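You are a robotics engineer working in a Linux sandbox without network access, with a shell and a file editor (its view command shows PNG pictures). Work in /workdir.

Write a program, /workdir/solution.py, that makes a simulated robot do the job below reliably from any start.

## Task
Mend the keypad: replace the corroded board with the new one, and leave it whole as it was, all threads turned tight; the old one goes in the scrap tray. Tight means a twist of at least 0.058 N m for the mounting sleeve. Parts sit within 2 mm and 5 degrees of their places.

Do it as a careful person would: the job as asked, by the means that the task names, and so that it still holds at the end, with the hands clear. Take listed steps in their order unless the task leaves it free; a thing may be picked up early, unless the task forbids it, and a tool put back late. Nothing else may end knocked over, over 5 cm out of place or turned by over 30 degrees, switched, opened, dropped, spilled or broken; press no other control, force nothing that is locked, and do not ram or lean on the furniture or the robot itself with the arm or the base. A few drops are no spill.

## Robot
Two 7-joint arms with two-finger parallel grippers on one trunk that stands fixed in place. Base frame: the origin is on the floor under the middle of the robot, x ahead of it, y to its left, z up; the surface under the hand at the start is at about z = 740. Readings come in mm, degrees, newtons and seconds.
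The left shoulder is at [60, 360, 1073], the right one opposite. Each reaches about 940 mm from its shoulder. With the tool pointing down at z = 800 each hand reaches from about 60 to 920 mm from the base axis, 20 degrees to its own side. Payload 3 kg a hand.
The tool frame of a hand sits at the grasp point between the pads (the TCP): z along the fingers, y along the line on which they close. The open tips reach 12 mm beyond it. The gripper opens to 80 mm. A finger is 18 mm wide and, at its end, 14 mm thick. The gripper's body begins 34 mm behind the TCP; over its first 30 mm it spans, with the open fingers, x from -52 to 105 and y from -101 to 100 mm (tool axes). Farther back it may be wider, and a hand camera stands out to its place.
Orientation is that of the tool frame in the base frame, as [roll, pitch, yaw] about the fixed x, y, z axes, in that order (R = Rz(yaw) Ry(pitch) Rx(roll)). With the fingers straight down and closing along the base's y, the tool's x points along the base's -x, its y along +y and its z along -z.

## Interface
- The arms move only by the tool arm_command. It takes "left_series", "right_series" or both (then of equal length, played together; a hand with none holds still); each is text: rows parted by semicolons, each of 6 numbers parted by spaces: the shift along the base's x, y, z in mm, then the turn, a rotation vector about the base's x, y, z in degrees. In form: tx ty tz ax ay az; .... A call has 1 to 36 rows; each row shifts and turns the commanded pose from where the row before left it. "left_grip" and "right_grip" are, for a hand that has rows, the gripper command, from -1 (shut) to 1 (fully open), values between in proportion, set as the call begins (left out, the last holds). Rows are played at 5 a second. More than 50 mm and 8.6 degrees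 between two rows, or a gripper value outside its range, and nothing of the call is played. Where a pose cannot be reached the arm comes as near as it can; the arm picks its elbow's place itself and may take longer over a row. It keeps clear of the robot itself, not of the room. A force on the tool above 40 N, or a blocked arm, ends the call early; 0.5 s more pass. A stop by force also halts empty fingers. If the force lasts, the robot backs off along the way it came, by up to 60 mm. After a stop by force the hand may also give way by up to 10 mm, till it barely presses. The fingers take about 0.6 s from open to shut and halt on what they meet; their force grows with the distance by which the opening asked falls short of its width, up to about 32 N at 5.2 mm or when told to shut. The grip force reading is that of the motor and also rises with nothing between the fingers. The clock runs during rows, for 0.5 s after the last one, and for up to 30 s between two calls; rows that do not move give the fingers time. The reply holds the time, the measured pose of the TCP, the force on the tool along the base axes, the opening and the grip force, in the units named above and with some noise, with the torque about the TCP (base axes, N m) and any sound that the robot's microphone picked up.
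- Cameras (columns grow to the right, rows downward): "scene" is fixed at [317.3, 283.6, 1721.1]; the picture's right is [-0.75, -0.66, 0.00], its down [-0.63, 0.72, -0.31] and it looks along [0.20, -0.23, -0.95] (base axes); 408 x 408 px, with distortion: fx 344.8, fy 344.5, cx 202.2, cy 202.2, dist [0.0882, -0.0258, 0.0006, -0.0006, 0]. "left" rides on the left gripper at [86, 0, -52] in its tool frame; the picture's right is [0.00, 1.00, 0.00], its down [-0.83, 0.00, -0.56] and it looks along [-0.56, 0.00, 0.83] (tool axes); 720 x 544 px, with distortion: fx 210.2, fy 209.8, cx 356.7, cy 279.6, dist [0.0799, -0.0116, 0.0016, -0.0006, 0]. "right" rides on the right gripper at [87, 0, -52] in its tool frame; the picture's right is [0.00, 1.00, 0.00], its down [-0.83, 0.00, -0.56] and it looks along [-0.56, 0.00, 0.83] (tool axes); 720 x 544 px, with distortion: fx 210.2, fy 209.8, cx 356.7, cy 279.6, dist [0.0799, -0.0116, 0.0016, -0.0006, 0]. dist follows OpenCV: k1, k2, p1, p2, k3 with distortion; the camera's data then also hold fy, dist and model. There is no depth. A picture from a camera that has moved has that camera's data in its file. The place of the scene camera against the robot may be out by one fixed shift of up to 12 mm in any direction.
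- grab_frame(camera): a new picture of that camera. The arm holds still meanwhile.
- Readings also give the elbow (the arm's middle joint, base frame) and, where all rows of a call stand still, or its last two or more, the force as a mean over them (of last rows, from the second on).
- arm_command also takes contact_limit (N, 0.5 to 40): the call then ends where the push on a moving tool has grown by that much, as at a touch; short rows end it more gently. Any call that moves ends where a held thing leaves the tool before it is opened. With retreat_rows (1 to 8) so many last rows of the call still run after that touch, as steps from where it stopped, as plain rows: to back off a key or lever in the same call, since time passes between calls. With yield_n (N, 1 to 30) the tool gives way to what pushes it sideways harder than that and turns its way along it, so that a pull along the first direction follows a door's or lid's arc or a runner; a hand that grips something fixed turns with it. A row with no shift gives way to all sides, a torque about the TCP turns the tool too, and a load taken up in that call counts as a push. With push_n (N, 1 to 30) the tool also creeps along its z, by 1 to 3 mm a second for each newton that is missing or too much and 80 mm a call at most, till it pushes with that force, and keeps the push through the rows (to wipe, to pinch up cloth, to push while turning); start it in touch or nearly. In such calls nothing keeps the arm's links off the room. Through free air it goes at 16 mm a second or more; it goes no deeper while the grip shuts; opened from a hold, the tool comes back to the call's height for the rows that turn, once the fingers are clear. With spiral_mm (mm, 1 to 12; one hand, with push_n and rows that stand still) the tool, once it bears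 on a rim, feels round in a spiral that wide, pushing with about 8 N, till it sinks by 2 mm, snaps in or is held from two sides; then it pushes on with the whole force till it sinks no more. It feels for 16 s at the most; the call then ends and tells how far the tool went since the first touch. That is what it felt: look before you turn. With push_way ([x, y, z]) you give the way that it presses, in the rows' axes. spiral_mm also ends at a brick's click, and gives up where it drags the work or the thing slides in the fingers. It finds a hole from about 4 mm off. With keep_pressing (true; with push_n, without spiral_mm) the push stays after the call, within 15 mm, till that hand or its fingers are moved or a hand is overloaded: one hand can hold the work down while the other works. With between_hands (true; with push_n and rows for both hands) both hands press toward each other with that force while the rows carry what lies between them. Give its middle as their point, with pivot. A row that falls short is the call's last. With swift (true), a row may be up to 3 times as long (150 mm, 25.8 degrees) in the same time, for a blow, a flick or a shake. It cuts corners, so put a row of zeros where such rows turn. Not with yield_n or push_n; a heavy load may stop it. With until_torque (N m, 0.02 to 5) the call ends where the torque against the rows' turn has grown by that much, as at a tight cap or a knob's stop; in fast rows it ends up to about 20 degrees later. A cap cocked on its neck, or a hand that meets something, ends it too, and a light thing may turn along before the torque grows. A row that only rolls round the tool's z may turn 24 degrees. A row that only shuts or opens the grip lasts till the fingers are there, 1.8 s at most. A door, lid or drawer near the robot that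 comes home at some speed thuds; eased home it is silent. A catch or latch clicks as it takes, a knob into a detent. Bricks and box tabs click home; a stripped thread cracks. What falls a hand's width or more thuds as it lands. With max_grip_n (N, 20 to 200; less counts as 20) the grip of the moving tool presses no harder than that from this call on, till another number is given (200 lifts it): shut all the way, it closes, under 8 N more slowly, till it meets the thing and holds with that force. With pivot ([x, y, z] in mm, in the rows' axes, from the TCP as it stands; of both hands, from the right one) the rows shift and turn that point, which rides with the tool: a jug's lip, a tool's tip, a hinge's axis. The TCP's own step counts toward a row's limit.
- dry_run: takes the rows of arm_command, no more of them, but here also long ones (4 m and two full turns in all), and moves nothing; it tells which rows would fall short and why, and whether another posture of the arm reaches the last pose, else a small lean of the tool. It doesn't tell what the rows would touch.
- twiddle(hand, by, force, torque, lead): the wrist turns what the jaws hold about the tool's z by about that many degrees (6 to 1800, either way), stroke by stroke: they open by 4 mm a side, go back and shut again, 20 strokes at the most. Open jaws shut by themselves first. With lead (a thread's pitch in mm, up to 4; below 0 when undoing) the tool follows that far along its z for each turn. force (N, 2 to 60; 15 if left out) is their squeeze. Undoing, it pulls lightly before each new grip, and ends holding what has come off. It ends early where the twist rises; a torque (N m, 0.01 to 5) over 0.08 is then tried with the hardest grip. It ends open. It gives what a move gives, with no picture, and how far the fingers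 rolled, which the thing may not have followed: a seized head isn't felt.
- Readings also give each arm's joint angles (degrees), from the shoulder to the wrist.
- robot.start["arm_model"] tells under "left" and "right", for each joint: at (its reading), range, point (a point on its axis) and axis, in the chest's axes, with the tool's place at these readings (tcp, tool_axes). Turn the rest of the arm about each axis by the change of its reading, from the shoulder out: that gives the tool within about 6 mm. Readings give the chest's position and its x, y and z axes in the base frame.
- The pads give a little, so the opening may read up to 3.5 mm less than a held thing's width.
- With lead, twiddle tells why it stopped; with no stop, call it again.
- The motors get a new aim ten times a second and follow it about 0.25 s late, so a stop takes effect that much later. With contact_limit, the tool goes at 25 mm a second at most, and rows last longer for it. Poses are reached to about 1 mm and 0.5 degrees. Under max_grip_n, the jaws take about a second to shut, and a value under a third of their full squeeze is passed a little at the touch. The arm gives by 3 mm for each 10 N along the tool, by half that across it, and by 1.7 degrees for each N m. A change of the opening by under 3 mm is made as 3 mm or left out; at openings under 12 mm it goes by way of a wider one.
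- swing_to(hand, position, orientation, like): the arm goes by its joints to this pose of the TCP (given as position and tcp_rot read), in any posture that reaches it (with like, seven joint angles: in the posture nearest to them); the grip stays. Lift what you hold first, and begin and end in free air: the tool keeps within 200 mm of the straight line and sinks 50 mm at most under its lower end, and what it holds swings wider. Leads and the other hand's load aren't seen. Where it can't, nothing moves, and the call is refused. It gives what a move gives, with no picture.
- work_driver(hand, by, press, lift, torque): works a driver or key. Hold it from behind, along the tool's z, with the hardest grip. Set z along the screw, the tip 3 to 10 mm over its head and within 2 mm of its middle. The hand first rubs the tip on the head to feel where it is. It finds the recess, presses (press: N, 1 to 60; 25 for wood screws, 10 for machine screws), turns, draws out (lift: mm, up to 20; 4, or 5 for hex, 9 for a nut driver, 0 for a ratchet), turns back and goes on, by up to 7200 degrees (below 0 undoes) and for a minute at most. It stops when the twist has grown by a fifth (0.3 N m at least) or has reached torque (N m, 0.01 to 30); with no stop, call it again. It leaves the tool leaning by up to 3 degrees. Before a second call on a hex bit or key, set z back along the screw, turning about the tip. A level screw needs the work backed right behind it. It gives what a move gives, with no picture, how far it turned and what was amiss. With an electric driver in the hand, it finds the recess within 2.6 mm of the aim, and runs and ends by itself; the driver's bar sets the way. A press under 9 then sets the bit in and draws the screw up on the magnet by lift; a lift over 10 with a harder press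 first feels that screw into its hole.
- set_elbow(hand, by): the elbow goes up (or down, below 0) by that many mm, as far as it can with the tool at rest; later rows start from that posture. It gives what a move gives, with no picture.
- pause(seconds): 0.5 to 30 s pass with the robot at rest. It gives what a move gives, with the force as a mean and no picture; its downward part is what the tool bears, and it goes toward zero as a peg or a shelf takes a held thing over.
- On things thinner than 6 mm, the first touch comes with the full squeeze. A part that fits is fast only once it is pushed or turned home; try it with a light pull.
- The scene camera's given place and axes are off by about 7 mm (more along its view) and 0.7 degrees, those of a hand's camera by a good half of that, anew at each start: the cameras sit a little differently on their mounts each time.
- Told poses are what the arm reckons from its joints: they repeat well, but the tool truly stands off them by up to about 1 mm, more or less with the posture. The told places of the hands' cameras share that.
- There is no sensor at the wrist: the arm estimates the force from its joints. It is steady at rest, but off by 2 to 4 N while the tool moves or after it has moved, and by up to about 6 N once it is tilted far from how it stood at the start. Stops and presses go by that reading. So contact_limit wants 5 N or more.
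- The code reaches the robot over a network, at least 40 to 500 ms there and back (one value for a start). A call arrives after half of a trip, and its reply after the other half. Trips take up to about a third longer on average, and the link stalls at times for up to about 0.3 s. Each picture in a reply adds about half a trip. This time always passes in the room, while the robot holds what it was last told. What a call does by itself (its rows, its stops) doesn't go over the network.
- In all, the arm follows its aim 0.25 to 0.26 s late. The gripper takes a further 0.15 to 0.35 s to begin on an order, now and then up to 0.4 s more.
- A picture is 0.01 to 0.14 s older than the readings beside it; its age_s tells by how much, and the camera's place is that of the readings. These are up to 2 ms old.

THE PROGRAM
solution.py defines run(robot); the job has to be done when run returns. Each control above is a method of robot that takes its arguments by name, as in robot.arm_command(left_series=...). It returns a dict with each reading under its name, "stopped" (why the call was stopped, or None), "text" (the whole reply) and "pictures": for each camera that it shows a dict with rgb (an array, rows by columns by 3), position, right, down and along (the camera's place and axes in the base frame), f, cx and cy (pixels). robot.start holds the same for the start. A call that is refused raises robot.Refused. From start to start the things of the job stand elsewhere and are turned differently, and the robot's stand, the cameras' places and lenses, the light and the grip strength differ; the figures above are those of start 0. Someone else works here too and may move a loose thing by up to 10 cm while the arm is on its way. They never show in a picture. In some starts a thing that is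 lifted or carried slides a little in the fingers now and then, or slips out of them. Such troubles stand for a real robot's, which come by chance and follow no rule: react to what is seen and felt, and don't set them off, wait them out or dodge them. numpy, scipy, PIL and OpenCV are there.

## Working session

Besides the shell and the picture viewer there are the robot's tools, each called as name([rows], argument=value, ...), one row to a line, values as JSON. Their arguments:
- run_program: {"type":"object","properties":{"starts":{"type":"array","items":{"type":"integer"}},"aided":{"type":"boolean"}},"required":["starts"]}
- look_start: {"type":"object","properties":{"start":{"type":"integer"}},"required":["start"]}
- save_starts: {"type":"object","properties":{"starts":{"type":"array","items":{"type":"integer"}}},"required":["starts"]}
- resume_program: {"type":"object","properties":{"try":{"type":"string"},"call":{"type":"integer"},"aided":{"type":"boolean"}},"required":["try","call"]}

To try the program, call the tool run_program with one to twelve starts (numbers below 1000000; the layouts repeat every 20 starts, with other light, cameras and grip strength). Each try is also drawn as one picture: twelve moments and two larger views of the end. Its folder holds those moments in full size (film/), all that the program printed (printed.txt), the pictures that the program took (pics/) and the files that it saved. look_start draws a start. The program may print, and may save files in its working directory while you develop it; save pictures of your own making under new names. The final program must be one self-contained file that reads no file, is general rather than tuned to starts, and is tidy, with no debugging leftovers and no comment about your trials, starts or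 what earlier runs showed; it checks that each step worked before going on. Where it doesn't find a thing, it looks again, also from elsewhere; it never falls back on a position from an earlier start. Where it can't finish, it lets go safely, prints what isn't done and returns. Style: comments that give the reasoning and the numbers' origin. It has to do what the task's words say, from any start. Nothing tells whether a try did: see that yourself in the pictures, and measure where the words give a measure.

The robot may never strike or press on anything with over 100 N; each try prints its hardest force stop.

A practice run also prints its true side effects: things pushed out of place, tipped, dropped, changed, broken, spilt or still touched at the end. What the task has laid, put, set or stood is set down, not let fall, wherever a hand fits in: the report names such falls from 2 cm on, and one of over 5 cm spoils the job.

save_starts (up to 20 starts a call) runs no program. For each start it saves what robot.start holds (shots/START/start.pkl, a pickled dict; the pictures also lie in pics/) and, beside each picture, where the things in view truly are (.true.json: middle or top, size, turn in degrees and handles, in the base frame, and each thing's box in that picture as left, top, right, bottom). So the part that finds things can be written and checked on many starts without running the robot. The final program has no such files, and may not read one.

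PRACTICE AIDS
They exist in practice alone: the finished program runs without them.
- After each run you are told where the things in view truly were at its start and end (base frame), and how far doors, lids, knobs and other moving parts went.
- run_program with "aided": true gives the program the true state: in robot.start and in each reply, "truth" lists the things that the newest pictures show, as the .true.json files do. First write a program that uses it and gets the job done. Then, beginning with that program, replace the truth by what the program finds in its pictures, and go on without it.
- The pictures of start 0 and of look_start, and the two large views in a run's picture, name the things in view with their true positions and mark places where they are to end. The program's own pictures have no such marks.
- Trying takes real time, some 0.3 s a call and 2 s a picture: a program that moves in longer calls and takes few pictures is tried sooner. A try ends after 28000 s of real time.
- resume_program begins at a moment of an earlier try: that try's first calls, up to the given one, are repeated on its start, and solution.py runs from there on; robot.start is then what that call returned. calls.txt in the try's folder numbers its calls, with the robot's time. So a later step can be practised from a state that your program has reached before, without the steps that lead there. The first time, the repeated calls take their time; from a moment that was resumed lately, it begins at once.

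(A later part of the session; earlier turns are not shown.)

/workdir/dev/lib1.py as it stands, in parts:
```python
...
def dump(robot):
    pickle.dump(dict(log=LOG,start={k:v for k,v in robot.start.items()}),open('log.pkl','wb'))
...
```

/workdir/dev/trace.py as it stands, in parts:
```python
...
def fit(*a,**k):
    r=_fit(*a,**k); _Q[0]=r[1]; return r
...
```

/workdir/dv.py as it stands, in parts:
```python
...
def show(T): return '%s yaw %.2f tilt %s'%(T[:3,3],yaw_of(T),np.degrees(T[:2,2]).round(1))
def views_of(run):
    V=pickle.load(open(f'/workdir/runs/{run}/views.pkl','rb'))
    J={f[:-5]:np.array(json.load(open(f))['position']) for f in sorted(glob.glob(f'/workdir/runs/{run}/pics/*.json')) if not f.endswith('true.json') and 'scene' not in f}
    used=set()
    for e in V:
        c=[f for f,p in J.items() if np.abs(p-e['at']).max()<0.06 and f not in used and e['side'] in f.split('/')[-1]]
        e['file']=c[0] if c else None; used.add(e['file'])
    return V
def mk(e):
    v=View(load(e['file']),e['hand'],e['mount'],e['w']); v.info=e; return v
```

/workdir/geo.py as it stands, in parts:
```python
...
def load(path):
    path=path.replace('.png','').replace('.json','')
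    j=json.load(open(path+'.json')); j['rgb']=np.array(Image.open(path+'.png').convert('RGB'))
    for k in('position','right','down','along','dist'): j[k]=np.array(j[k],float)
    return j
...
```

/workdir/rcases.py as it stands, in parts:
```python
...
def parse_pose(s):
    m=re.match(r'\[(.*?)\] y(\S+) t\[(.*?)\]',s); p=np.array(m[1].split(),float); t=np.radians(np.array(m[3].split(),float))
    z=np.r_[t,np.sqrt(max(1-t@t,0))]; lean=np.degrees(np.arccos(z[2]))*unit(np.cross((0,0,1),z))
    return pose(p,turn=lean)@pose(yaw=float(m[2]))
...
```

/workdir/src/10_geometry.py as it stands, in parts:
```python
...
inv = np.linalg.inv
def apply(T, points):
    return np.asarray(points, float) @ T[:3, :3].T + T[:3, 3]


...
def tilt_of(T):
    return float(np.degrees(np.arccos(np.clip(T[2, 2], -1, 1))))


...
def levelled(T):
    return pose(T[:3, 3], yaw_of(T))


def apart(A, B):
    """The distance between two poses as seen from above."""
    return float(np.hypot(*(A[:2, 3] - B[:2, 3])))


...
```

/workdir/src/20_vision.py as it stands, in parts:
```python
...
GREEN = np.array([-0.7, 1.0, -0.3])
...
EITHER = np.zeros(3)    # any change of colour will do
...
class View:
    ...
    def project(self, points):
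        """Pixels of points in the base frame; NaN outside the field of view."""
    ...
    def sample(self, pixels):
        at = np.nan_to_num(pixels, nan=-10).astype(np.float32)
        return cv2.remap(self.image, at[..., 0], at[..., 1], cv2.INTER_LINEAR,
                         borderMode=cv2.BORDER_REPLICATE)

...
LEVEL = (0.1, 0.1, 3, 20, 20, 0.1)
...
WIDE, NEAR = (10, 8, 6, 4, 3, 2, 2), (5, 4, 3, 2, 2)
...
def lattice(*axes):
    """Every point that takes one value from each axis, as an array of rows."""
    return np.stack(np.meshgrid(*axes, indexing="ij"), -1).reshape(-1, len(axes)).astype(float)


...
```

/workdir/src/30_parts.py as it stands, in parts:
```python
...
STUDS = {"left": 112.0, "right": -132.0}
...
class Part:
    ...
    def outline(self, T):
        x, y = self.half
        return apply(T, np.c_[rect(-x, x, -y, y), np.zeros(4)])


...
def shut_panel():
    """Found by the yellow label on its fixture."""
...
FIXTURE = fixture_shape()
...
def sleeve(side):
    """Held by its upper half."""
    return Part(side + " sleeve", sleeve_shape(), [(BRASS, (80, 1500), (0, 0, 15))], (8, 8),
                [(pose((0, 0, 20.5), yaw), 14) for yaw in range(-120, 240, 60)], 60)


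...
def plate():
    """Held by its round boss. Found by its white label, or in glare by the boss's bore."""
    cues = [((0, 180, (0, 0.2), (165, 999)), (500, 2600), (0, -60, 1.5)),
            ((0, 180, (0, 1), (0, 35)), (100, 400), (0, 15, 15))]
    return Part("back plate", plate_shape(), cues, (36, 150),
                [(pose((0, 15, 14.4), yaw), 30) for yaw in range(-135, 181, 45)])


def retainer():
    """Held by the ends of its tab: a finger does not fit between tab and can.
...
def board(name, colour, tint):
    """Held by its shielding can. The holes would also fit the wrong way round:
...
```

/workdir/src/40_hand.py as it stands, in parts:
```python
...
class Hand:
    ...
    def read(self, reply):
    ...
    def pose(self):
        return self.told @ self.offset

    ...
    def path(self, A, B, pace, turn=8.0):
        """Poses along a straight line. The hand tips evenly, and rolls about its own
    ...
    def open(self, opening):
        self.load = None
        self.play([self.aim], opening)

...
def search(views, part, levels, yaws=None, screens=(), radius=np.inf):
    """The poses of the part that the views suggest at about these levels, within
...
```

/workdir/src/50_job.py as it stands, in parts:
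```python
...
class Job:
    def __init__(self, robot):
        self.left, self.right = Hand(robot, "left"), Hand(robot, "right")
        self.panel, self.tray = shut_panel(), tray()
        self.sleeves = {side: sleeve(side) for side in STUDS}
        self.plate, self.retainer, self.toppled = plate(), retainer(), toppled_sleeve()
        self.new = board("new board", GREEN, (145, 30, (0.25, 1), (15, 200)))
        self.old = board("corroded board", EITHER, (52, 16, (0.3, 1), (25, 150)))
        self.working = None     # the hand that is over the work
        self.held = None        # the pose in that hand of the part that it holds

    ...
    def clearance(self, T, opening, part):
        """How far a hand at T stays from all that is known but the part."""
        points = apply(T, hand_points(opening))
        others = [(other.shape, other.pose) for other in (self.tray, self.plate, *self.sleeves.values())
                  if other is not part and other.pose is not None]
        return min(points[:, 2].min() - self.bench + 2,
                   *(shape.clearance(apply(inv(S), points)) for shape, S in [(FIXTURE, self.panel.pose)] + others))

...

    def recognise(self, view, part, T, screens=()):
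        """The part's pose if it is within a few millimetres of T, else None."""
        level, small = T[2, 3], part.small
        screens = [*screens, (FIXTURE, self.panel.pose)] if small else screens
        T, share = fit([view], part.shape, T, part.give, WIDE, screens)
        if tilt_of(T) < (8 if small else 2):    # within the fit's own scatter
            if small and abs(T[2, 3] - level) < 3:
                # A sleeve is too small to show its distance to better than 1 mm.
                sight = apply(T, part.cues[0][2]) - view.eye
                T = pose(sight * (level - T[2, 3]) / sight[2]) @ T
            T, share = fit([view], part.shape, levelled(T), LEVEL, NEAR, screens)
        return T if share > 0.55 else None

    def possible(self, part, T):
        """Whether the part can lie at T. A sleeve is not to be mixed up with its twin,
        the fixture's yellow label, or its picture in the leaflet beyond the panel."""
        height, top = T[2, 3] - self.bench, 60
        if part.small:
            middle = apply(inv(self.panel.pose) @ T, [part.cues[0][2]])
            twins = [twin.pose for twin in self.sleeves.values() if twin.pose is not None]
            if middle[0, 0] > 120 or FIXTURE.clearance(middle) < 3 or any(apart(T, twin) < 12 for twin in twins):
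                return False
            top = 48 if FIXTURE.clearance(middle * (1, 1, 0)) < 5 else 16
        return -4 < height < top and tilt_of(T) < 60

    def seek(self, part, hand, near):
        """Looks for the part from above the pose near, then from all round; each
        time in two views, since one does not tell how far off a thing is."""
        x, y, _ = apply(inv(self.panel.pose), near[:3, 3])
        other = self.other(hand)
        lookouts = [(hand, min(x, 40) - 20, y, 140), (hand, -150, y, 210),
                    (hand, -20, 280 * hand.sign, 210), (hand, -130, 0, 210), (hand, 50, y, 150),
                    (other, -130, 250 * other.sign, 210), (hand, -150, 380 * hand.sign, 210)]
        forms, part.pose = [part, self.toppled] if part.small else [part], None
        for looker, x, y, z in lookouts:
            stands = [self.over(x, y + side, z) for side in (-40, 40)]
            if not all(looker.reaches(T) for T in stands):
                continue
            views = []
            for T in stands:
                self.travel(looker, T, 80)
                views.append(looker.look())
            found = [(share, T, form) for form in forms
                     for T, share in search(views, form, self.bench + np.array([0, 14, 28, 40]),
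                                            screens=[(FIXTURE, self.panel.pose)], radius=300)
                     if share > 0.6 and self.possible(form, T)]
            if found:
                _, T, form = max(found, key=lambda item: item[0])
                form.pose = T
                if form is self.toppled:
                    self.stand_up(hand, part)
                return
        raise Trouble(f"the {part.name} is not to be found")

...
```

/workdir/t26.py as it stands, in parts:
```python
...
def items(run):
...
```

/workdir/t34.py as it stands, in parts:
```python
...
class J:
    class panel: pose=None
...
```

View /workdir/tmp_a.png

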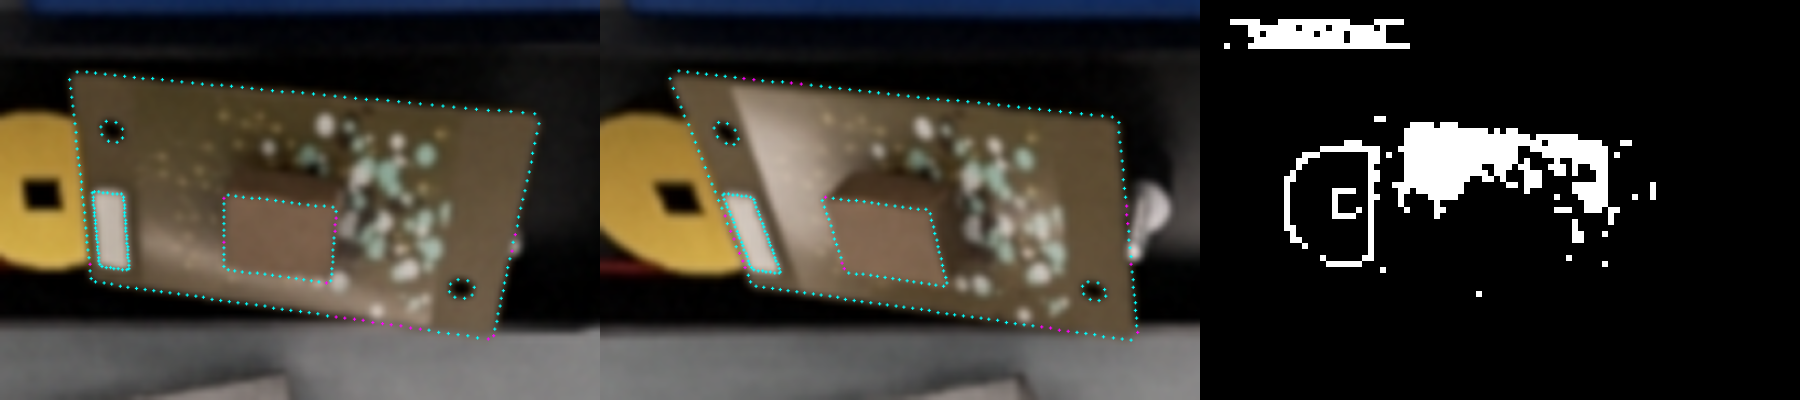

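```bash
cd /workdir; cat > scases.py <<'E'
from dv import *
import re
exec(open('rcases.py').read().split('cases=[]')[0].split('import re')[1])
cases=[]
for d in sorted(glob.glob('runs/0[1-3]*')):
    run=d.split('/')[1]
    if int(run[:3])<14 or not os.path.exists(d+'/views.pkl'): continue
    V=views_of(run); ks=[]; P=None
    sts=sorted((int(re.search(r'state_(\d+)',f)[1]),f) for f in glob.glob(d+'/state_*.pkl'))
    for line in open(d+'/log.txt'):
        m=re.match(r'(\d+) look (\d+) (\S+)',line)
        if m: ks.append(int(m[2])); tag=m[3]; continue
        m=re.match(r'\s+## track_panel True (.*) q',line) or re.match(r'\s+## calibrate (.*)',line)
        if m: P=parse_pose(m[1])
        m=re.match(r'\s+## search (.*?) \d+ in .* T (.*)',line)
        if m and m[1] not in('panel','scrap tray') and tag.startswith('seek') and V[ks[-1]]['file'] and V[ks[-2]]['file']:
            if P is None and sts: P=pickle.load(open(sts[0][1],'rb'))['parts']['panel'][0]
            if P is None: continue
            t=eval(m[2])
            cases.append(dict(run=run,k=ks[-1],e=[{a:b for a,b in V[k].items() if a!='truth'} for k in ks[-2:]],name=m[1],truth=t if isinstance(t,tuple) else None,P=P,alltruth=V[ks[-1]]['truth']))
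pickle.dump(cases,open('scases.pkl','wb'))
import collections; print(collections.Counter((c['name'],c['truth'] is not None) for c in cases))
E
python scases.py
cat > t38.py <<'E'
from dv import *
cases=[c for c in pickle.load(open('scases.pkl','rb')) if c['name']=='corroded board']
for c in cases:
    v=mk(c['e'][0]); t=c['truth']
    if not t: continue
    T=pose(np.array(t[0])-(0,0,5),t[1]); pts=apply(T,lattice(np.linspace(-20,20,9),np.linspace(-38,38,15),[1]))
    hsv=cv2.cvtColor(np.maximum(v.sample(v.project(pts)[None]),1),cv2.COLOR_RGB2HSV)[0]
    print(c['run'],c['k'],t,*(np.percentile(hsv[:,i],[10,50,90]).round(2) for i in range(3)))
E
python t38.py
```

```text
Counter({('toppled sleeve', True): 67, ('left sleeve', True): 39, ('right sleeve', True): 28, ('new board', True): 17, ('back plate', True): 17, ('retainer', True): 13, ('corroded board', True): 7, ('left sleeve', False): 7, ('toppled sleeve', False): 7, ('new board', False): 2, ('corroded board', False): 1})
025_start1 58 ([592.0, 71.0, 771.0], 0.0, 0) [25.11 33.39 46.28] [0.15 0.36 0.53] [ 74.75 107.1  167.67]
025_start2 42 ([542.0, 179.0, 771.0], 0.0, 0) [24.81 33.96 42.22] [0.15 0.35 0.51] [ 83.02 103.37 169.  ]
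025_start3 61 ([642.0, 147.0, 771.0], 0.0, 0) [23.61 34.05 83.98] [0.04 0.29 0.44] [ 78.71 106.37 155.81]
025_start4 61 ([641.0, -63.0, 770.0], -2.0, 18) [27.64 36.39 47.92] [0.23 0.48 0.69] [ 53.52  72.91 113.26]
031_start12 55 ([536.0, 143.0, 766.0], 0.0, 21) [ 9.22 33.36 40.79] [0.24 0.5  0.63] [ 65.24  93.94 137.99]
031_start6 52 ([591.0, 64.0, 773.0], 0.0, 2) [25.06 33.65 43.74] [0.12 0.35 0.51] [ 76.64 106.45 156.57]
031_start8 47 ([542.0, 67.0, 781.0], 0.0, 13) [27.77 34.43 44.83] [0.17 0.37 0.51] [ 68.26 100.77 139.52]
```

```bash
cd /workdir; python - <<'E'
import re
p='src/50_job.py'; s=open(p).read()
s=s.replace('(52, 16, (0.3, 1), (25, 150))','(36, 14, (0.22, 0.8), (30, 155))')
a=s.index('    def recognise('); b=s.index('    def seek(')
s=s[:a]+'''    def recognise(self, view, part, T, screens=()):
        """The part's pose if it is within a few millimetres of T, else None."""
        fits = []
        if part.small:      # a sleeve shows its distance badly, so the level expected comes first
            screens = [*screens, (FIXTURE, self.panel.pose)]
            fits = [fit([view], part.shape, levelled(T) @ pose(yaw=yaw), LEVEL, NEAR, screens) for yaw in (0, 20, -20)]
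        for reaches in (WIDE, NEAR):    # a wide reach may be drawn to a patch of glare
            if any(share > 0.75 for _, share in fits):
                break
            S, share = fit([view], part.shape, T, part.give, reaches, screens)
            if tilt_of(S) < (8 if part.small else 2):   # within the fit's own scatter
                S, share = fit([view], part.shape, levelled(S), LEVEL, NEAR, screens)
            fits.append((S, share))
        T, share = max(fits, key=lambda item: item[1])
        return T if share > 0.55 else None

    def possible(self, part, T):
        """Whether the part can lie at T: not in the bench, the fixture or mid-air. A sleeve
        is not to be mixed up with its twin, or its picture in the leaflet beyond the panel."""
        local = inv(self.panel.pose) @ T
        corners, top = part.outline(local), 60
        if part.small:
            middle = apply(local, [part.cues[0][2]])
            twins = [twin.pose for twin in self.sleeves.values() if twin.pose is not None]
            if middle[0, 0] > 120 or FIXTURE.clearance(middle) < 3 or any(apart(T, twin) < 12 for twin in twins):
                return False
            top = 48 if FIXTURE.clearance(middle * (1, 1, 0)) < 5 else 16
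        return (corners[:, 2].min() > -5 and FIXTURE.clearance(corners) > -3.5
                and local[2, 3] < top and tilt_of(T) < 60)

'''+s[b:]
open(p,'w').write(s)
E
cat > t39.py <<'E'
from dv import *
cases=pickle.load(open('scases.pkl','rb'))
names=sys.argv[2].split(',')
class R: start=None
job=Job.__new__(Job); job.panel=shut_panel(); job.sleeves={s:sleeve(s) for s in STUDS}
parts={'corroded board':board("corroded board", EITHER, (36, 14, (0.22, 0.8), (30, 155))),'new board':board("new board", GREEN, (145, 30, (0.25, 1), (15, 200))),'retainer':retainer(),'back plate':plate()}
for c in [c for c in cases if c['name'] in parts and c['name'].split()[0] in names][int(sys.argv[1])::2]:
    part=parts[c['name']]; job.panel.pose=P=c['P']; views=[mk(e) for e in c['e']]; t=time.time()
    r=[(T,q) for T,q in search(views,part,P[2,3]+np.array([0,14,28,40]),screens=[(FIXTURE,P)],radius=300) if q>0.6]
    ok=[(T,q) for T,q in r if job.possible(part,T)]
    print(c['run'],c['k'],c['name'][:8],c['truth'],'->',(show(ok[0][0]),round(ok[0][1],2)) if ok else None,'REJECTED BEST '+show(r[0][0]) if r and (not ok or ok[0][1]<r[0][1]) else '','%.0fs'%(time.time()-t),flush=True)
E
export OMP_NUM_THREADS=1 OPENBLAS_NUM_THREADS=1; python t39.py 0 corroded,new,retainer,back & python t39.py 1 corroded,new,retainer,back; wait
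```

```text
025_start1 58 corroded ([592.0, 71.0, 771.0], 0.0, 0) -> ('[592.85  71.37 764.92] yaw 0.05 tilt [ 0.6 -0. ]', 0.93)  5s
025_start1 69 new boar ([503.0, -295.0, 754.0], 48.0, 9) -> ('[ 503.29 -295.3   746.82] yaw 47.99 tilt [ 1.8 -8.9]', 0.9)  6s
025_start1 78 retainer ([588.0, -19.0, 772.0], 0.0, 4) -> ('[586.47 -19.74 767.01] yaw 0.81 tilt [ 2.3 -0.6]', 0.91)  5s
025_start1 92 back pla ([489.0, 120.0, 748.0], 0.0, 0) -> None  7s
025_start1 88 back pla ([489.0, 120.0, 748.0], 0.0, 0) -> ('[489.69 119.99 739.88] yaw 0.39 tilt [0.3 0. ]', 0.86)  35s
025_start1 98 back pla ([489.0, 120.0, 748.0], 0.0, 0) -> ('[489.52 120.1  739.53] yaw 0.43 tilt [2.1 0. ]', 0.84)  29s
025_start2 53 new boar ([611.0, -145.0, 759.0], 29.0, 0) -> ('[ 616.08 -144.94  750.9 ] yaw 29.28 tilt [0.  0.2]', 0.87)  6s
025_start2 68 retainer ([469.0, 106.0, 751.0], 0.0, 9) -> ('[471.57 105.89 746.06] yaw 0.53 tilt [-9.8 -0.2]', 0.97)  6s
025_start3 61 corroded ([642.0, 147.0, 771.0], 0.0, 0) -> ('[642.49 147.09 764.69] yaw 0.05 tilt [ 0.8 -0.2]', 0.96) REJECTED BEST [654.39 145.77 741.98] yaw 172.19 tilt [-36.4  12.2] 5s
025_start3 77 new boar ([652.0, 19.0, 766.0], -1.0, 17) -> ('[651.12  18.57 760.14] yaw -0.16 tilt [16.6 -0.1]', 0.82)  5s
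025_start1 94 back pla ([489.0, 120.0, 748.0], 0.0, 0) -> None  45s
025_start2 42 corroded ([542.0, 179.0, 771.0], 0.0, 0) -> ('[543.27 177.82 763.76] yaw 0.03 tilt [-0.1  0.6]', 0.88)  5s
025_start4 36 back pla ([726.0, 20.0, 752.0], 0.0, 7) -> ('[726.38  20.16 744.44] yaw 0.39 tilt [ 7.1 -0.1]', 0.83)  22s
025_start2 58 new boar ([602.0, -117.0, 759.0], 25.0, 0) -> ('[ 604.9  -116.78  752.02] yaw 25.12 tilt [-0.2  0.1]', 0.88)  5s
025_start4 61 corroded ([641.0, -63.0, 770.0], -2.0, 18) -> ('[644.55 -63.81 763.23] yaw -1.95 tilt [-16.    6.2]', 0.88)  4s
025_start3 48 retainer ([579.0, 53.0, 756.0], 1.0, 19) -> ('[581.36  51.95 751.33] yaw 1.36 tilt [-20.7  -0.1]', 0.82)  5s
025_start3 72 new boar ([486.0, -88.0, 746.0], 246.0, 0) -> ('[486.84 -89.21 739.78] yaw -113.44 tilt [0.7 0.9]', 0.92)  7s
025_start6 28 back pla ([530.0, 12.0, 763.0], 0.0, 26) -> ('[533.98  12.15 755.34] yaw 0.00 tilt [-23.9  -0.1]', 0.91)  38s
025_start3 92 back pla ([535.0, 170.0, 748.0], 0.0, 0) -> ('[535.33 170.47 740.02] yaw -0.12 tilt [0.5 0.1]', 0.86)  39s
025_start4 48 retainer ([546.0, -34.0, 747.0], 0.0, 0) -> ('[545.55 -33.81 741.46] yaw -0.09 tilt [-0.6  0.3]', 0.84)  5s
025_start6 33 back pla ([530.0, 12.0, 763.0], 0.0, 26) -> None  19s
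025_start4 72 new boar ([473.0, -166.0, 746.0], -50.0, 0) -> ('[ 472.89 -165.85  739.49] yaw -49.50 tilt [ 0.1 -0.1]', 0.98)  6s
025_start6 31 back pla ([530.0, 12.0, 763.0], 0.0, 26) -> None  15s
025_start6 36 back pla ([530.0, 12.0, 763.0], 0.0, 26) -> None  11s
031_start11 55 new boar ([662.0, -145.0, 746.0], 160.0, 0) -> ('[ 661.32 -146.65  740.83] yaw 159.92 tilt [ 0.9 -0.1]', 0.9)  6s
028_start6 1 back pla ([530.0, 12.0, 763.0], 0.0, 26) -> ('[533.99  12.34 755.42] yaw 0.03 tilt [-23.9  -0.1]', 0.88)  41s
031_start11 70 retainer ([530.0, 103.0, 756.0], 0.0, 20) -> ('[532.03 102.05 751.32] yaw -0.72 tilt [-19.9   0.1]', 0.93)  6s
031_start11 60 new boar ([643.0, -92.0, 753.0], 123.0, 15) -> ('[642.44 -92.08 746.93] yaw 122.96 tilt [  8.8 -12.8]', 0.86)  6s
031_start12 40 retainer ([474.0, -143.0, 754.0], 0.0, 16) -> ('[ 476.73 -142.81  748.19] yaw -0.22 tilt [-15.4   0.4]', 0.94)  6s
031_start12 55 corroded ([536.0, 143.0, 766.0], 0.0, 21) -> ('[537.56 141.7  760.41] yaw 0.68 tilt [ 0.8 20.3]', 0.93)  6s
031_start12 68 new boar None -> None  0s
031_start12 75 new boar ([611.0, -190.0, 755.0], 0.0, 22) -> ('[ 609.38 -189.34  749.3 ] yaw 0.17 tilt [22.1  0.1]', 0.97)  6s
031_start11 80 back pla ([494.0, 215.0, 748.0], -1.0, 0) -> ('[493.77 215.6  740.01] yaw -0.63 tilt [0.5 0.2]', 0.81) REJECTED BEST [635.16 163.09 740.53] yaw -177.44 tilt [-9.  -5.1] 33s
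031_start12 53 corroded None -> ('[536.88 141.89 760.35] yaw 0.41 tilt [ 0.7 20.2]', 0.97)  5s
031_start12 66 new boar None -> None  0s
031_start5 33 back pla ([576.0, 35.0, 762.0], 0.0, 24) -> ('[580.22  34.97 754.74] yaw -0.01 tilt [-22.7   0.1]', 0.96)  27s
031_start12 70 new boar ([660.0, -212.0, 746.0], 12.0, 0) -> ('[ 661.24 -211.12  738.89] yaw 12.38 tilt [ 0.3 -0.2]', 0.96)  4s
031_start5 61 new boar ([639.0, -98.0, 777.0], -11.0, 25) -> ('[ 637.72 -101.34  770.89] yaw -11.57 tilt [ 5.4 24. ]', 0.98)  4s
031_start12 85 retainer ([485.0, -148.0, 760.0], 0.0, 31) -> ('[ 487.95 -147.99  755.12] yaw -0.13 tilt [-29.4   0.1]', 1.0)  4s
031_start5 74 retainer ([566.0, -61.0, 751.0], 2.0, 8) -> ('[566.51 -61.68 745.01] yaw 1.97 tilt [-8.2  0.3]', 0.98)  4s
031_start5 56 new boar ([641.0, -261.0, 754.0], -59.0, 18) -> ('[ 641.49 -263.96  747.64] yaw -59.17 tilt [-8.7 14.9]', 0.99)  4s
031_start6 52 corroded ([591.0, 64.0, 773.0], 0.0, 2) -> ('[592.1   64.54 765.36] yaw 0.50 tilt [ 0.4 -2.2]', 0.97)  4s
031_start5 69 retainer ([447.0, -50.0, 745.0], 1.0, 0) -> ('[446.31 -50.26 740.07] yaw 0.67 tilt [-0.4  0.3]', 0.99)  4s
031_start6 68 new boar ([636.0, -236.0, 750.0], 25.0, 4) -> ('[ 637.5  -236.65  743.14] yaw 25.03 tilt [-1.8  4.2]', 0.95)  4s
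031_start6 33 back pla ([523.0, 44.0, 762.0], 0.0, 23) -> ('[526.13  44.95 754.57] yaw -0.17 tilt [-23.7   0.3]', 0.88)  29s
031_start6 63 new boar ([648.0, -292.0, 755.0], 30.0, 18) -> ('[ 649.53 -291.29  750.26] yaw 29.63 tilt [-15.4  -6.4]', 0.97)  5s
031_start6 88 back pla ([514.0, 56.0, 753.0], 0.0, 8) -> ('[514.97  56.66 744.75] yaw 0.05 tilt [-7.9 -0.1]', 0.91)  33s
031_start6 78 retainer ([574.0, -63.0, 773.0], 0.0, 1) -> ('[575.53 -62.74 767.77] yaw 0.15 tilt [0.2 0.2]', 0.94)  4s
031_start7 65 new boar ([637.0, -338.0, 746.0], 108.0, 0) -> ('[ 636.62 -338.27  739.19] yaw 107.85 tilt [ 1.2 -1.1]', 0.91)  5s
031_start7 48 retainer ([413.0, -21.0, 747.0], 0.0, 0) -> ('[413.07 -20.69 741.95] yaw -0.17 tilt [0.9 0.4]', 0.91)  5s
031_start7 74 retainer ([440.0, -30.0, 747.0], 0.0, 0) -> ('[440.03 -30.17 742.  ] yaw 0.24 tilt [ 0.1 -0. ]', 0.93)  5s
031_start8 47 corroded ([542.0, 67.0, 781.0], 0.0, 13) -> ('[541.73  67.49 774.75] yaw 0.46 tilt [  0.6 -12.6]', 0.92)  3s
031_start9 59 new boar ([495.0, -77.0, 749.0], 25.0, 3) -> ('[495.52 -77.85 742.35] yaw 25.28 tilt [-1.9  1.6]', 0.99)  6s
031_start9 74 retainer ([447.0, 134.0, 747.0], 0.0, 3) -> ('[447.54 132.87 741.37] yaw -0.19 tilt [-3.5  0.3]', 0.92)  5s
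031_start7 84 back pla ([446.0, 63.0, 748.0], 0.0, 0) -> ('[446.28  63.71 740.08] yaw -0.03 tilt [ 1.  -0.1]', 0.83)  49s
031_start9 36 back pla ([594.0, 171.0, 776.0], -32.0, 0) -> ('[594.34 171.47 767.42] yaw -31.91 tilt [-0.4  0.5]', 0.87)  24s
031_start9 64 new boar ([588.0, 73.0, 770.0], 0.0, 18) -> ('[589.94  71.15 763.81] yaw 0.35 tilt [-15.9   6.2]', 0.96)  4s
```

```bash
cd /workdir; grep -n "lay_down\|stand_up\|## search\|=====\|## recog" runs/031_start9/log.txt | sed -n '/screw the left/,$p' | cut -c1-210 | head -90
```

```text
441:===== screw the left sleeve tight 350
446:   ## recognise left sleeve exp [410.58 310.4  739.74] y1.00 t[0. 0.] got [410.05 310.36 739.9 ] y3.09 t[0. 0.] q0.85 T([409.0, 309.0, 755.0], 120.0, 180)
465:   ## search left sleeve 22 in 3s [482.65 290.49 740.19] y1.98 t[0.8 0.4] q1.00 | [409.22 240.23 739.28] y0.70 t[0.9 0.1] q0.87 | [478.92 287.94 749.91] y16.23 t[-2.  -1.2] q0.56 T ([483.0, 290.0, 755.0], 1
466:   ## search toppled sleeve 63 in 9s [542.99 142.24 738.14] y92.24 t[ 0.1 -1.2] q0.89 | [738.48 116.29 782.36] y161.71 t[ 0.4 -0.1] q0.71 | [535.73 164.55 753.14] y88.38 t[-0.   1.2] q0.59 T ([483.0, 290.0,
467:===== screw the left sleeve tight 370
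471:   ## recognise left sleeve exp [482.65 290.49 740.19] y1.98 t[0.8 0.4] got [483.39 290.93 740.36] y2.23 t[ 0. -0.] q0.92 T([483.0, 290.0, 755.0], 122.0, 180)
494:   ## recognise left sleeve exp [595.73 262.17 773.19] y-0.02 t[ 0. -0.] got [596.97 262.17 769.92] y-1.46 t[ 0. -0.] q0.88 T([596.0, 262.0, 784.0], 120.0, 180)
497:   ## recognise left sleeve exp [596.97 262.17 769.92] y-1.46 t[ 0. -0.] got [596.48 262.5  769.87] y3.60 t[0. 0.] q0.89 T([596.0, 262.0, 784.0], 120.0, 180)
508:405 look 94 approach<fetch<lay_down<screw l
509:   ## recognise left sleeve exp [596.48 262.5  769.89] y122.30 t[0. 0.] got [594.9  263.43 769.86] y119.09 t[0. 0.] q0.89 T([594.0, 263.0, 784.0], 242.0, 180)
515:411 t943 shut<grip<fetch<lay_down l r1 {'max_grip_n': 200, 'left_grip': -1.0} [594.4, 262.7, 790.3] y-1.1 w 14.1 g 38.2 F [1.2, -0.1, 1.2] J [3, 7, 14] 
516:412 t951 twiddle<unscrew<fetch<lay_down l twiddle {'hand': 'left', 'by': -1800, 'lead': -1.0, 'force': 60} [594.3, 262.3, 795.8] y129.1 w 14.1 g 38.3 F [0.9, 0.8, -0.5] J [43, -30, 117] ['fingers rolled: -1
517:413 t952 shut<unscrew<fetch<lay_down l r1 {'max_grip_n': 200, 'left_grip': -1.0} [594.3, 262.3, 795.8] y129.1 w 14.1 g 38.6 F [0.8, 0.8, -0.4] J [43, -30, 117] 
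518:414 t952 move<unscrew<fetch<lay_down l r1  [594.1, 262.3, 798.0] y129.1 w 14.1 g 38.3 F [0.5, 0.5, -0.1] J [45, -32, 116] 
519:415 look 95 unscrew<fetch<lay_down<screw l
520:416 t955 move<feel<fetch<lay_down l r6 {'contact_limit': 15} [594.2, 262.6, 815.7] y129.1 w 13.7 g 38.6 F [1.3, 0.0, -1.5] J [53, -41, 113] 
521:417 t956 move<fetch<lay_down<screw l r1  [594.3, 262.4, 816.6] y129.1 w 13.7 g 38.1 F [1.2, -0.4, -2.0] J [53, -41, 113] 
522:418 look 96 check_hold<_check_hold<fetch<lay_down l
524:419 t961 move<carry<_slipping_carry<lay_down l r20  [408.9, 309.2, 784.8] y0.3 w 13.7 g 38.2 F [0.7, 0.4, 0.0] J [27, -12, -9] 
525:420 t963 move<lay_down<screw<go l r6  [408.8, 309.2, 786.4] y-0.3 w 13.7 g 37.5 F [2.4, -0.2, -0.6] J [28, -21, -6] 
526:421 t965 move<feel<lay_down<screw l r12 {'contact_limit': 6.0} [409.5, 309.5, 761.1] y-0.3 w 13.7 g 38.0 F [1.6, -0.3, 0.9] J [27, -19, -7] ["stopped in row 10 (left hand): changed by as much as was asked; 
527:422 t966 open<lay_down<screw<go l r1 {'left_grip': -0.25} [409.3, 309.4, 761.0] y-0.3 w 30.0 g 0.1 F [1.5, -0.3, 1.2] J [27, -19, -7] 
534:   ## search left sleeve 16 in 2s [409.36 240.55 739.58] y2.54 t[ 0.8 -0.4] q0.95 | [403.42 246.39 751.59] y10.50 t[-5.1  5. ] q0.58 | [407.8  314.09 738.31] y7.20 t[ 1.5 -0.5] q0.48 T ([409.0, 240.0, 755.0
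535:   ## search toppled sleeve 51 in 6s [415.93 314.29 740.  ] y1.10 t[-1.3 -0. ] q0.94 | [541.59 170.83 738.07] y88.60 t[0.  0.4] q0.71 | [491.74 203.61 785.44] y83.28 t[0.4 3.8] q0.65 T ([416.0, 314.0, 747.0
536:429 t986 move<travel<approach<stand_up l r24 {'left_grip': -0.47} [422.4, 314.7, 827.4] y-179.0 w 21.5 g 0.0 F [0.2, 2.1, -0.8] J [44, -36, -179] 
537:430 t989 move<travel<approach<stand_up l r10 {'contact_limit': 12} [422.5, 314.6, 781.0] y-178.9 w 21.5 g 0.0 F [0.5, 0.7, 1.2] J [42, -29, -192] 
538:431 look 99 approach<stand_up<seek<attempt l
539:   ## recognise toppled sleeve exp [415.93 314.29 740.  ] y1.10 t[-1.3 -0. ] got [414.88 314.28 740.09] y1.63 t[0. 0.] q0.89 T([416.0, 314.0, 747.0], 181.0, 90)
540:432 t990 move<settle<grip<stand_up l r1  [422.0, 314.8, 766.3] y-178.4 w 21.5 g 0.0 F [1.1, 0.9, 0.1] J [39, -26, -194] 
541:433 t991 move<settle<grip<stand_up l r1  [423.4, 315.3, 766.8] y-178.5 w 21.5 g 0.1 F [0.1, 0.4, -0.2] J [39, -26, -194] 
542:434 t992 move<settle<grip<stand_up l r1  [422.9, 315.0, 766.9] y-178.5 w 21.5 g 0.0 F [0.4, 0.3, -0.3] J [39, -26, -194] 
543:435 t994 move<feel<grip<stand_up l r5 {'contact_limit': 7} [422.3, 315.2, 753.7] y-178.4 w 21.5 g 0.0 F [1.2, 1.2, 0.8] J [39, -25, -197] 
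544:436 t995 shut<grip<stand_up<seek l r1 {'max_grip_n': 200, 'left_grip': -1.0} [422.3, 315.2, 753.6] y-178.1 w 15.2 g 38.1 F [1.0, 1.5, 0.3] J [38, -24, -197] 
545:437 t1002 move<stand_up<seek<attempt l r29  [505.3, 214.6, 906.7] y0.1 w 15.2 g 37.6 F [0.7, 1.8, 1.2] J [75, -56, 13] 
546:438 t1007 swing<stand_up<seek<attempt l swing_to {'hand': 'left', 'position': [506.43314463388566, 215.77150161631636, 906.2894111455596], 'orientation': [180.0, -70.0, 0.13176144002315865], 'like': [30, 20
547:439 t1010 move<stand_up<seek<attempt l r11  [586.0, 216.1, 800.2] y-179.3 w 15.2 g 38.2 F [-2.8, 0.3, 0.0] J [42, -19, 4] 
548:440 t1012 move<feel<stand_up<seek l r7 {'contact_limit': 6.0} [586.6, 215.5, 793.4] y-179.3 w 15.2 g 38.3 F [-3.0, 0.3, -0.8] J [42, -18, 4] ["stopped in row 5 (left hand): changed by as much as was asked; 
549:441 t1013 open<stand_up<seek<attempt l r1 {'left_grip': -0.32} [586.6, 215.5, 793.4] y-179.3 w 27.0 g 0.0 F [-3.1, 0.4, -0.7] J [42, -18, 4] 
550:442 t1016 move<stand_up<seek<attempt l r11  [506.0, 215.7, 906.6] y-179.3 w 27.0 g 0.1 F [-2.6, -1.0, -0.7] J [45, -20, -10] 
551:443 t1021 swing<stand_up<seek<attempt l swing_to {'hand': 'left', 'position': [505.5220860633581, 214.5339235641396, 905.6504846631517], 'orientation': [180.0, 0.0, 180.0], 'like': [30, 10, 0, 130, 0, 50, 2
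552:444 t1022 move<travel<seek<stand_up l r3 {'left_grip': 1.0} [560.7, 174.6, 880.5] y0.0 w 79.5 g 0.0 F [1.1, 2.1, 0.6] J [20, 0, 20] 
553:445 look 100 seek<stand_up<seek<attempt l
554:446 t1024 move<travel<seek<stand_up l r3 {'left_grip': 1.0} [560.4, 254.8, 880.8] y0.0 w 79.5 g 0.2 F [0.3, -0.4, 0.6] J [14, -3, 11] 
555:447 look 101 seek<stand_up<seek<attempt l
556:   ## search left sleeve 22 in 3s [588.93 216.04 770.1 ] y34.08 t[-0.3  0.3] q0.97 | [603.91 220.76 754.79] y2.50 t[-3.4  2.1] q0.66 | [791.44 109.63 739.85] y18.26 t[-4.6  1.1] q0.62 T ([589.0, 215.0, 784.
557:   ## search toppled sleeve 48 in 5s [789.02 110.48 754.2 ] y170.37 t[ 8.3 -1.8] q0.67 | [794.62 102.97 750.9 ] y80.76 t[0.7 4. ] q0.67 | [811.39 102.61 739.85] y152.25 t[ 6.6 -4. ] q0.63 T ([589.0, 215.0, 
558:===== screw the left sleeve tight 447
562:   ## recognise left sleeve exp [588.93 216.04 770.1 ] y34.08 t[-0.3  0.3] got [588.84 216.26 770.09] y31.98 t[-0. -0.] q0.95 T([589.0, 215.0, 784.0], 211.0, 180)
579:   ## recognise left sleeve exp [594.78 262.2  773.13] y60.07 t[0. 0.] got None q0.53 T([595.0, 262.0, 784.0], 240.0, 180)
585:   ## search left sleeve 12 in 2s [595.52 262.38 769.12] y-1.22 t[ 1.  -0.2] q0.96 | [594.27 262.29 774.05] y34.52 t[ 0.1 -1. ] q0.59 | [595.76 262.39 757.05] y23.08 t[ 1.2 -1.1] q0.48 T ([595.0, 262.0, 784
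586:   ## search toppled sleeve 33 in 4s [545.85 150.8  739.1 ] y80.49 t[-0.5 -2.3] q0.76 | [547.15 152.8  739.11] y98.39 t[ 0.  -0.2] q0.60 | [605.07 259.07 766.21] y161.79 t[ 2.7 -0.8] q0.55 T ([595.0, 262.0,
591:   ## search left sleeve 20 in 3s [594.7  261.99 769.51] y55.15 t[1.7 0.2] q1.00 | [409.13 240.88 739.29] y5.16 t[-0.1 -1.1] q0.88 | [627.68 268.73 744.11] y-4.35 t[-3.5 -1.8] q0.66 T ([595.0, 262.0, 784.0]
592:   ## search toppled sleeve 60 in 7s [542.55 151.83 739.61] y92.40 t[ 0.2 -2.5] q0.81 | [542.79 140.93 739.2 ] y89.50 t[0.2 2.2] q0.80 | [518.86 155.99 770.75] y87.10 t[0.1 3.5] q0.77 T ([595.0, 262.0, 784.
593:473 t1079 move<travel<approach<stand_up l r6 {'left_grip': -0.47} [610.3, 264.7, 827.8] y11.2 w 21.5 g 0.0 F [-0.5, -0.3, 1.4] J [16, -6, 29] 
594:474 t1081 move<travel<approach<stand_up l r7 {'contact_limit': 12} [610.6, 264.2, 794.7] y11.0 w 21.5 g 0.1 F [-0.2, 0.6, 0.9] J [16, -6, 30] 
595:475 look 110 approach<stand_up<seek<attempt l
596:   ## recognise toppled sleeve exp [618.83 266.72 754.29] y11.05 t[-1.9 -0.4] got None q0.44 T([595.0, 262.0, 784.0], 240.0, 180)
603:   ## search left sleeve 12 in 2s [595.62 262.31 769.36] y1.03 t[ 0.4 -0.2] q0.98 | [612.54 271.83 739.36] y-0.92 t[2.3 1.2] q0.51 | [596.43 261.51 754.62] y20.53 t[0.6 0.3] q0.49 T ([595.0, 262.0, 784.0], 
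604:   ## search toppled sleeve 33 in 4s [546.52 150.7  739.53] y79.92 t[-0.3 -1.5] q0.91 | [549.85 146.45 739.19] y65.09 t[-0.8 -1.5] q0.76 | [623.03 270.89 738.12] y120.76 t[ 0.9 -1.6] q0.68 T ([595.0, 262.0,
609:   ## search left sleeve 20 in 3s [594.91 262.41 769.66] y0.45 t[ 1.5 -0.7] q0.99 | [409.46 240.95 739.76] y7.69 t[-0.6 -0.6] q0.90 | [595.15 262.74 764.3 ] y0.66 t[ 8.7 -1.5] q0.73 T ([595.0, 262.0, 784.0]
610:   ## search toppled sleeve 60 in 7s [548.77 152.71 740.14] y113.40 t[-0.1  0.2] q0.73 | [573.71 475.89 735.61] y172.51 t[-4.1  0.4] q0.70 | [542.63 152.   740.  ] y91.69 t[ 0.1 -2.2] q0.70 T ([595.0, 262.0
611:486 t1110 move<travel<approach<stand_up l r7 {'left_grip': -0.47} [620.3, 267.5, 828.3] y13.7 w 20.7 g 0.0 F [-0.4, -1.0, -0.3] J [11, -2, 21] 
612:487 t1112 move<travel<approach<stand_up l r7 {'contact_limit': 12} [620.4, 267.2, 795.4] y14.1 w 20.7 g 0.1 F [1.1, 0.6, 1.3] J [11, -1, 21] 
613:488 look 115 approach<stand_up<seek<attempt l
614:   ## recognise toppled sleeve exp [621.81 267.12 752.88] y13.99 t[8.1 3.3] got None q0.52 T([595.0, 262.0, 784.0], 240.0, 180)
621:   ## search left sleeve 16 in 2s [595.48 262.25 769.48] y1.81 t[ 0.4 -0.1] q0.98 | [601.27 258.66 753.05] y11.80 t[-7.7  5.1] q0.50 | [608.76 270.84 740.  ] y39.01 t[3.6 2.1] q0.49 T ([595.0, 262.0, 784.0]
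622:   ## search toppled sleeve 36 in 4s [553.47 142.23 738.15] y18.38 t[-3.8 -1.5] q0.73 | [549.1  147.21 739.32] y69.18 t[-1.  -2.8] q0.73 | [619.76 269.36 737.94] y122.91 t[ 0.1 -0.2] q0.56 T ([595.0, 262.0,
627:   ## search left sleeve 21 in 3s [594.8  261.92 769.82] y55.56 t[ 1.3 -0.3] q1.00 | [409.12 240.19 739.66] y3.27 t[0.4 0.2] q0.94 | [717.57 127.62 779.14] y21.85 t[-13.4  -6.5] q0.66 T ([595.0, 262.0, 784.
628:   ## search toppled sleeve 60 in 8s [543.23 153.93 739.43] y95.69 t[ 0.7 -8. ] q0.88 | [542.52 141.73 740.11] y87.13 t[0.5 4.1] q0.76 | [617.79 265.9  755.8 ] y10.08 t[2.1 0.3] q0.71 T ([595.0, 262.0, 784.
629:===== screw the left sleeve tight 498
633:   ## recognise left sleeve exp [592.44 261.93 772.52] y12.10 t[-0.1  0.1] got [592.52 261.59 772.43] y7.60 t[-0. -0.] q0.83 T([595.0, 262.0, 784.0], 240.0, 180)
654:   ## recognise left sleeve exp [594.96 262.08 773.19] y-0.04 t[ 0. -0.] got [595.49 262.04 769.54] y-1.81 t[ 0. -0.] q0.88 T([595.0, 262.0, 784.0], 60.0, 180)
658:   ## recognise left sleeve exp [595.49 262.04 769.54] y-1.81 t[ 0. -0.] got [595.65 262.02 769.52] y-1.44 t[0. 0.] q0.88 T([595.0, 262.0, 784.0], 60.0, 180)
668:531 look 126 approach<fetch<lay_down<screw l
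669:   ## recognise left sleeve exp [595.65 262.02 769.89] y116.60 t[0. 0.] got [594.5 261.9 769.9] y115.66 t[ 0. -0.] q0.90 T([594.0, 261.0, 784.0], 177.0, 180)
672:534 t1330 shut<grip<fetch<lay_down l r1 {'max_grip_n': 200, 'left_grip': -1.0} [593.5, 261.7, 790.6] y-4.4 w 14.1 g 38.4 F [0.6, 0.7, -0.9] J [4, 6, 11] 
673:535 t1352 twiddle<unscrew<fetch<lay_down l twiddle {'hand': 'left', 'by': -1800, 'lead': -1.0, 'force': 60} [594.3, 262.5, 796.6] y126.3 w 14.1 g 37.9 F [1.7, 0.3, -1.0] J [43, -30, 114] ['fingers rolled: -
674:536 t1353 shut<unscrew<fetch<lay_down l r1 {'max_grip_n': 200, 'left_grip': -1.0} [594.4, 262.5, 796.6] y126.3 w 14.1 g 38.2 F [1.7, 0.3, -1.0] J [43, -30, 114] 
675:537 t1354 move<unscrew<fetch<lay_down l r1  [594.4, 262.5, 798.6] y126.3 w 14.1 g 37.6 F [2.4, 0.4, -0.6] J [45, -32, 113] 
676:538 look 127 unscrew<fetch<lay_down<screw l
677:539 t1356 move<feel<fetch<lay_down l r6 {'contact_limit': 15} [594.4, 262.0, 816.3] y126.3 w 14.1 g 38.1 F [1.2, -0.4, -0.9] J [50, -38, 112] 
678:540 t1357 move<fetch<lay_down<screw l r1  [594.5, 262.2, 816.1] y126.3 w 14.1 g 38.6 F [1.2, -0.2, -0.9] J [50, -38, 112] 
679:541 look 128 check_hold<_check_hold<fetch<lay_down l
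681:542 t1362 move<carry<_slipping_carry<lay_down l r19  [409.1, 308.8, 786.3] y0.2 w 14.1 g 37.9 F [0.2, 0.2, 0.4] J [24, -11, -6] 
682:543 t1364 move<lay_down<screw<go l r6  [408.8, 308.4, 786.8] y0.0 w 14.1 g 38.6 F [1.9, -0.8, -0.5] J [25, -18, -4] 
683:544 t1367 move<feel<lay_down<screw l r12 {'contact_limit': 6.0} [409.5, 308.8, 761.6] y0.0 w 14.1 g 37.7 F [2.6, -0.9, 0.0] J [24, -16, -5] ["stopped in row 11 (left hand): changed by as much as was asked; 
684:545 t1368 open<lay_down<screw<go l r1 {'left_grip': -0.25} [409.5, 308.8, 761.6] y0.0 w 30.0 g 0.1 F [2.5, -1.2, -0.4] J [24, -16, -5] 
691:   ## search left sleeve 17 in 2s [408.73 240.77 740.49] y61.13 t[0.4 0.3] q0.95 | [404.27 245.99 750.34] y17.81 t[-4.7  4.1] q0.57 | [535.53 154.57 739.94] y11.16 t[-3.4 -3.1] q0.46 T ([409.0, 240.0, 755.0
692:   ## search toppled sleeve 51 in 6s [414.96 305.21 740.51] y-0.08 t[-0.1 -0. ] q0.90 | [533.43 161.02 742.8 ] y73.90 t[0.7 2.7] q0.65 | [501.91 175.19 767.41] y81.13 t[0.8 6.6] q0.64 T ([415.0, 305.0, 747.
693:552 t1384 move<travel<approach<stand_up l r3 {'left_grip': -0.47} [407.2, 305.7, 828.3] y0.1 w 20.7 g 0.0 F [0.7, 0.2, -0.3] J [20, -17, 31] 
```

```bash
cd /workdir; python - <<'E'
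import re,glob,numpy as np
for d in sorted(glob.glob('runs/017_*'))+sorted(glob.glob('runs/031_*')):
    J={'l':[],'r':[]}
    for line in open(d+'/log.txt'):
        m=re.match(r'\d+ t\d+ \S+ ([lr]) .* J \[(.*?)\]',line)
        if m: J[m[1]].append(eval(m[2]))
    print(d[5:],*[(s,np.min(j,0).tolist(),np.max(j,0).tolist()) for s,j in J.items()])
E
grep -n "^16[5-9] \|^17[0-2] " runs/031_start12/log.txt | cut -c1-330; grep -h "elbow" runs/031_start12/calls.txt | head -2 | cut -c1-300
```

```text
017_start20 ('l', [-33, -36, -105], [49, 32, 119]) ('r', [-8, -15, -195], [44, 44, 118])
017_start21 ('l', [-38, -41, -98], [61, 39, 119]) ('r', [-18, -17, -191], [45, 48, 118])
017_start22 ('l', [-64, -65, -106], [65, 70, 119]) ('r', [-9, -15, -197], [53, 50, 120])
017_start23 ('l', [-15, -30, -88], [44, 30, 117]) ('r', [-8, -8, -189], [38, 44, 85])
017_start25 ('l', [-15, -31, -100], [52, 31, 119]) ('r', [-21, -24, -197], [45, 46, 119])
017_start33 ('l', [-57, -50, -99], [60, 65, 119]) ('r', [-15, -25, -193], [60, 50, 119])
017_start34 ('l', [0, -28, -76], [54, 30, 116]) ('r', [-26, -9, -194], [27, 45, 71])
017_start35 ('l', [-60, -62, -105], [60, 61, 119]) ('r', [-9, -18, -197], [56, 50, 119])
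017_start36 ('l', [-21, -131, -95], [154, 30, 119]) ('r', [-32, -28, -200], [60, 54, 119])
017_start37 ('l', [-52, -48, -193], [59, 48, 120]) ('r', [-8, -12, -195], [50, 46, 116])
017_start38 ('l', [-17, -134, -96], [159, 31, 119]) ('r', [-35, -19, -192], [46, 51, 120])
017_start39 ('l', [-19, -24, -96], [45, 32, 111]) ('r', [-20, -20, -199], [53, 45, 116])
031_start10 ('l', [-5, -61, -75], [94, 32, 119]) ('r', [-31, -34, -194], [55, 54, 106])
031_start11 ('l', [-56, -45, -108], [56, 51, 119]) ('r', [-8, -15, -197], [62, 42, 118])
031_start12 ('l', [-28, -33, -84], [67, 46, 119]) ('r', [-141, -22, -202], [40, 155, 100])
031_start5 ('l', [-23, -27, -98], [48, 31, 117]) ('r', [-22, -21, -198], [52, 46, 119])
031_start6 ('l', [-22, -36, -93], [61, 34, 119]) ('r', [-28, -18, -194], [42, 48, 119])
031_start7 ('l', [-52, -45, -90], [64, 68, 120]) ('r', [-28, -31, -197], [60, 52, 119])
031_start8 ('l', [-15, -38, -89], [65, 35, 119]) ('r', [-28, -5, -199], [38, 52, 91])
031_start9 ('l', [-49, -56, -202], [75, 50, 119]) ('r', [-5, -16, -191], [57, 46, 116])
208:165 look 43 check_hold<_check_hold<fetch<park r
210:166 t429 move<carry<_slipping_carry<set_down r r16  [355.6, -75.6, 771.9] y90.0 w 20.8 g 43.8 F [0.6, 1.9, 1.6] J [5, 29, -45] 
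211:167 look 44 check_hold<_check_hold<set_down<park r
213:168 t430 move<set_down<park<remove_retainer r r1  [356.5, -76.6, 766.5] y89.6 w 20.8 g 44.1 F [-0.8, 1.8, 0.8] J [1, 30, -47] 
214:169 t432 move<feel<set_down<park r r5 {'contact_limit': 6.0} [356.0, -76.4, 757.7] y89.6 w 20.8 g 43.1 F [0.1, 2.7, -0.4] J [4, 28, -47] ['stopped in row 5 (right hand): passed its limit at 40 N (the readings are from after the stop); the commanded ']
215:170 t434 open<let_go<set_down<park r r1 {'right_grip': -0.3} [355.9, -76.4, 757.8] y89.6 w 27.8 g 0.2 F [-0.4, 3.2, -0.2] J [4, 28, -47] 
216:171 t435 move<let_go<set_down<park r r2  [356.1, -76.4, 785.3] y89.7 w 27.8 g 0.1 F [0.8, 1.4, -2.0] J [-4, 36, -45] 
217:172 look 45 confirm<set_down<park<remove_retainer r
```

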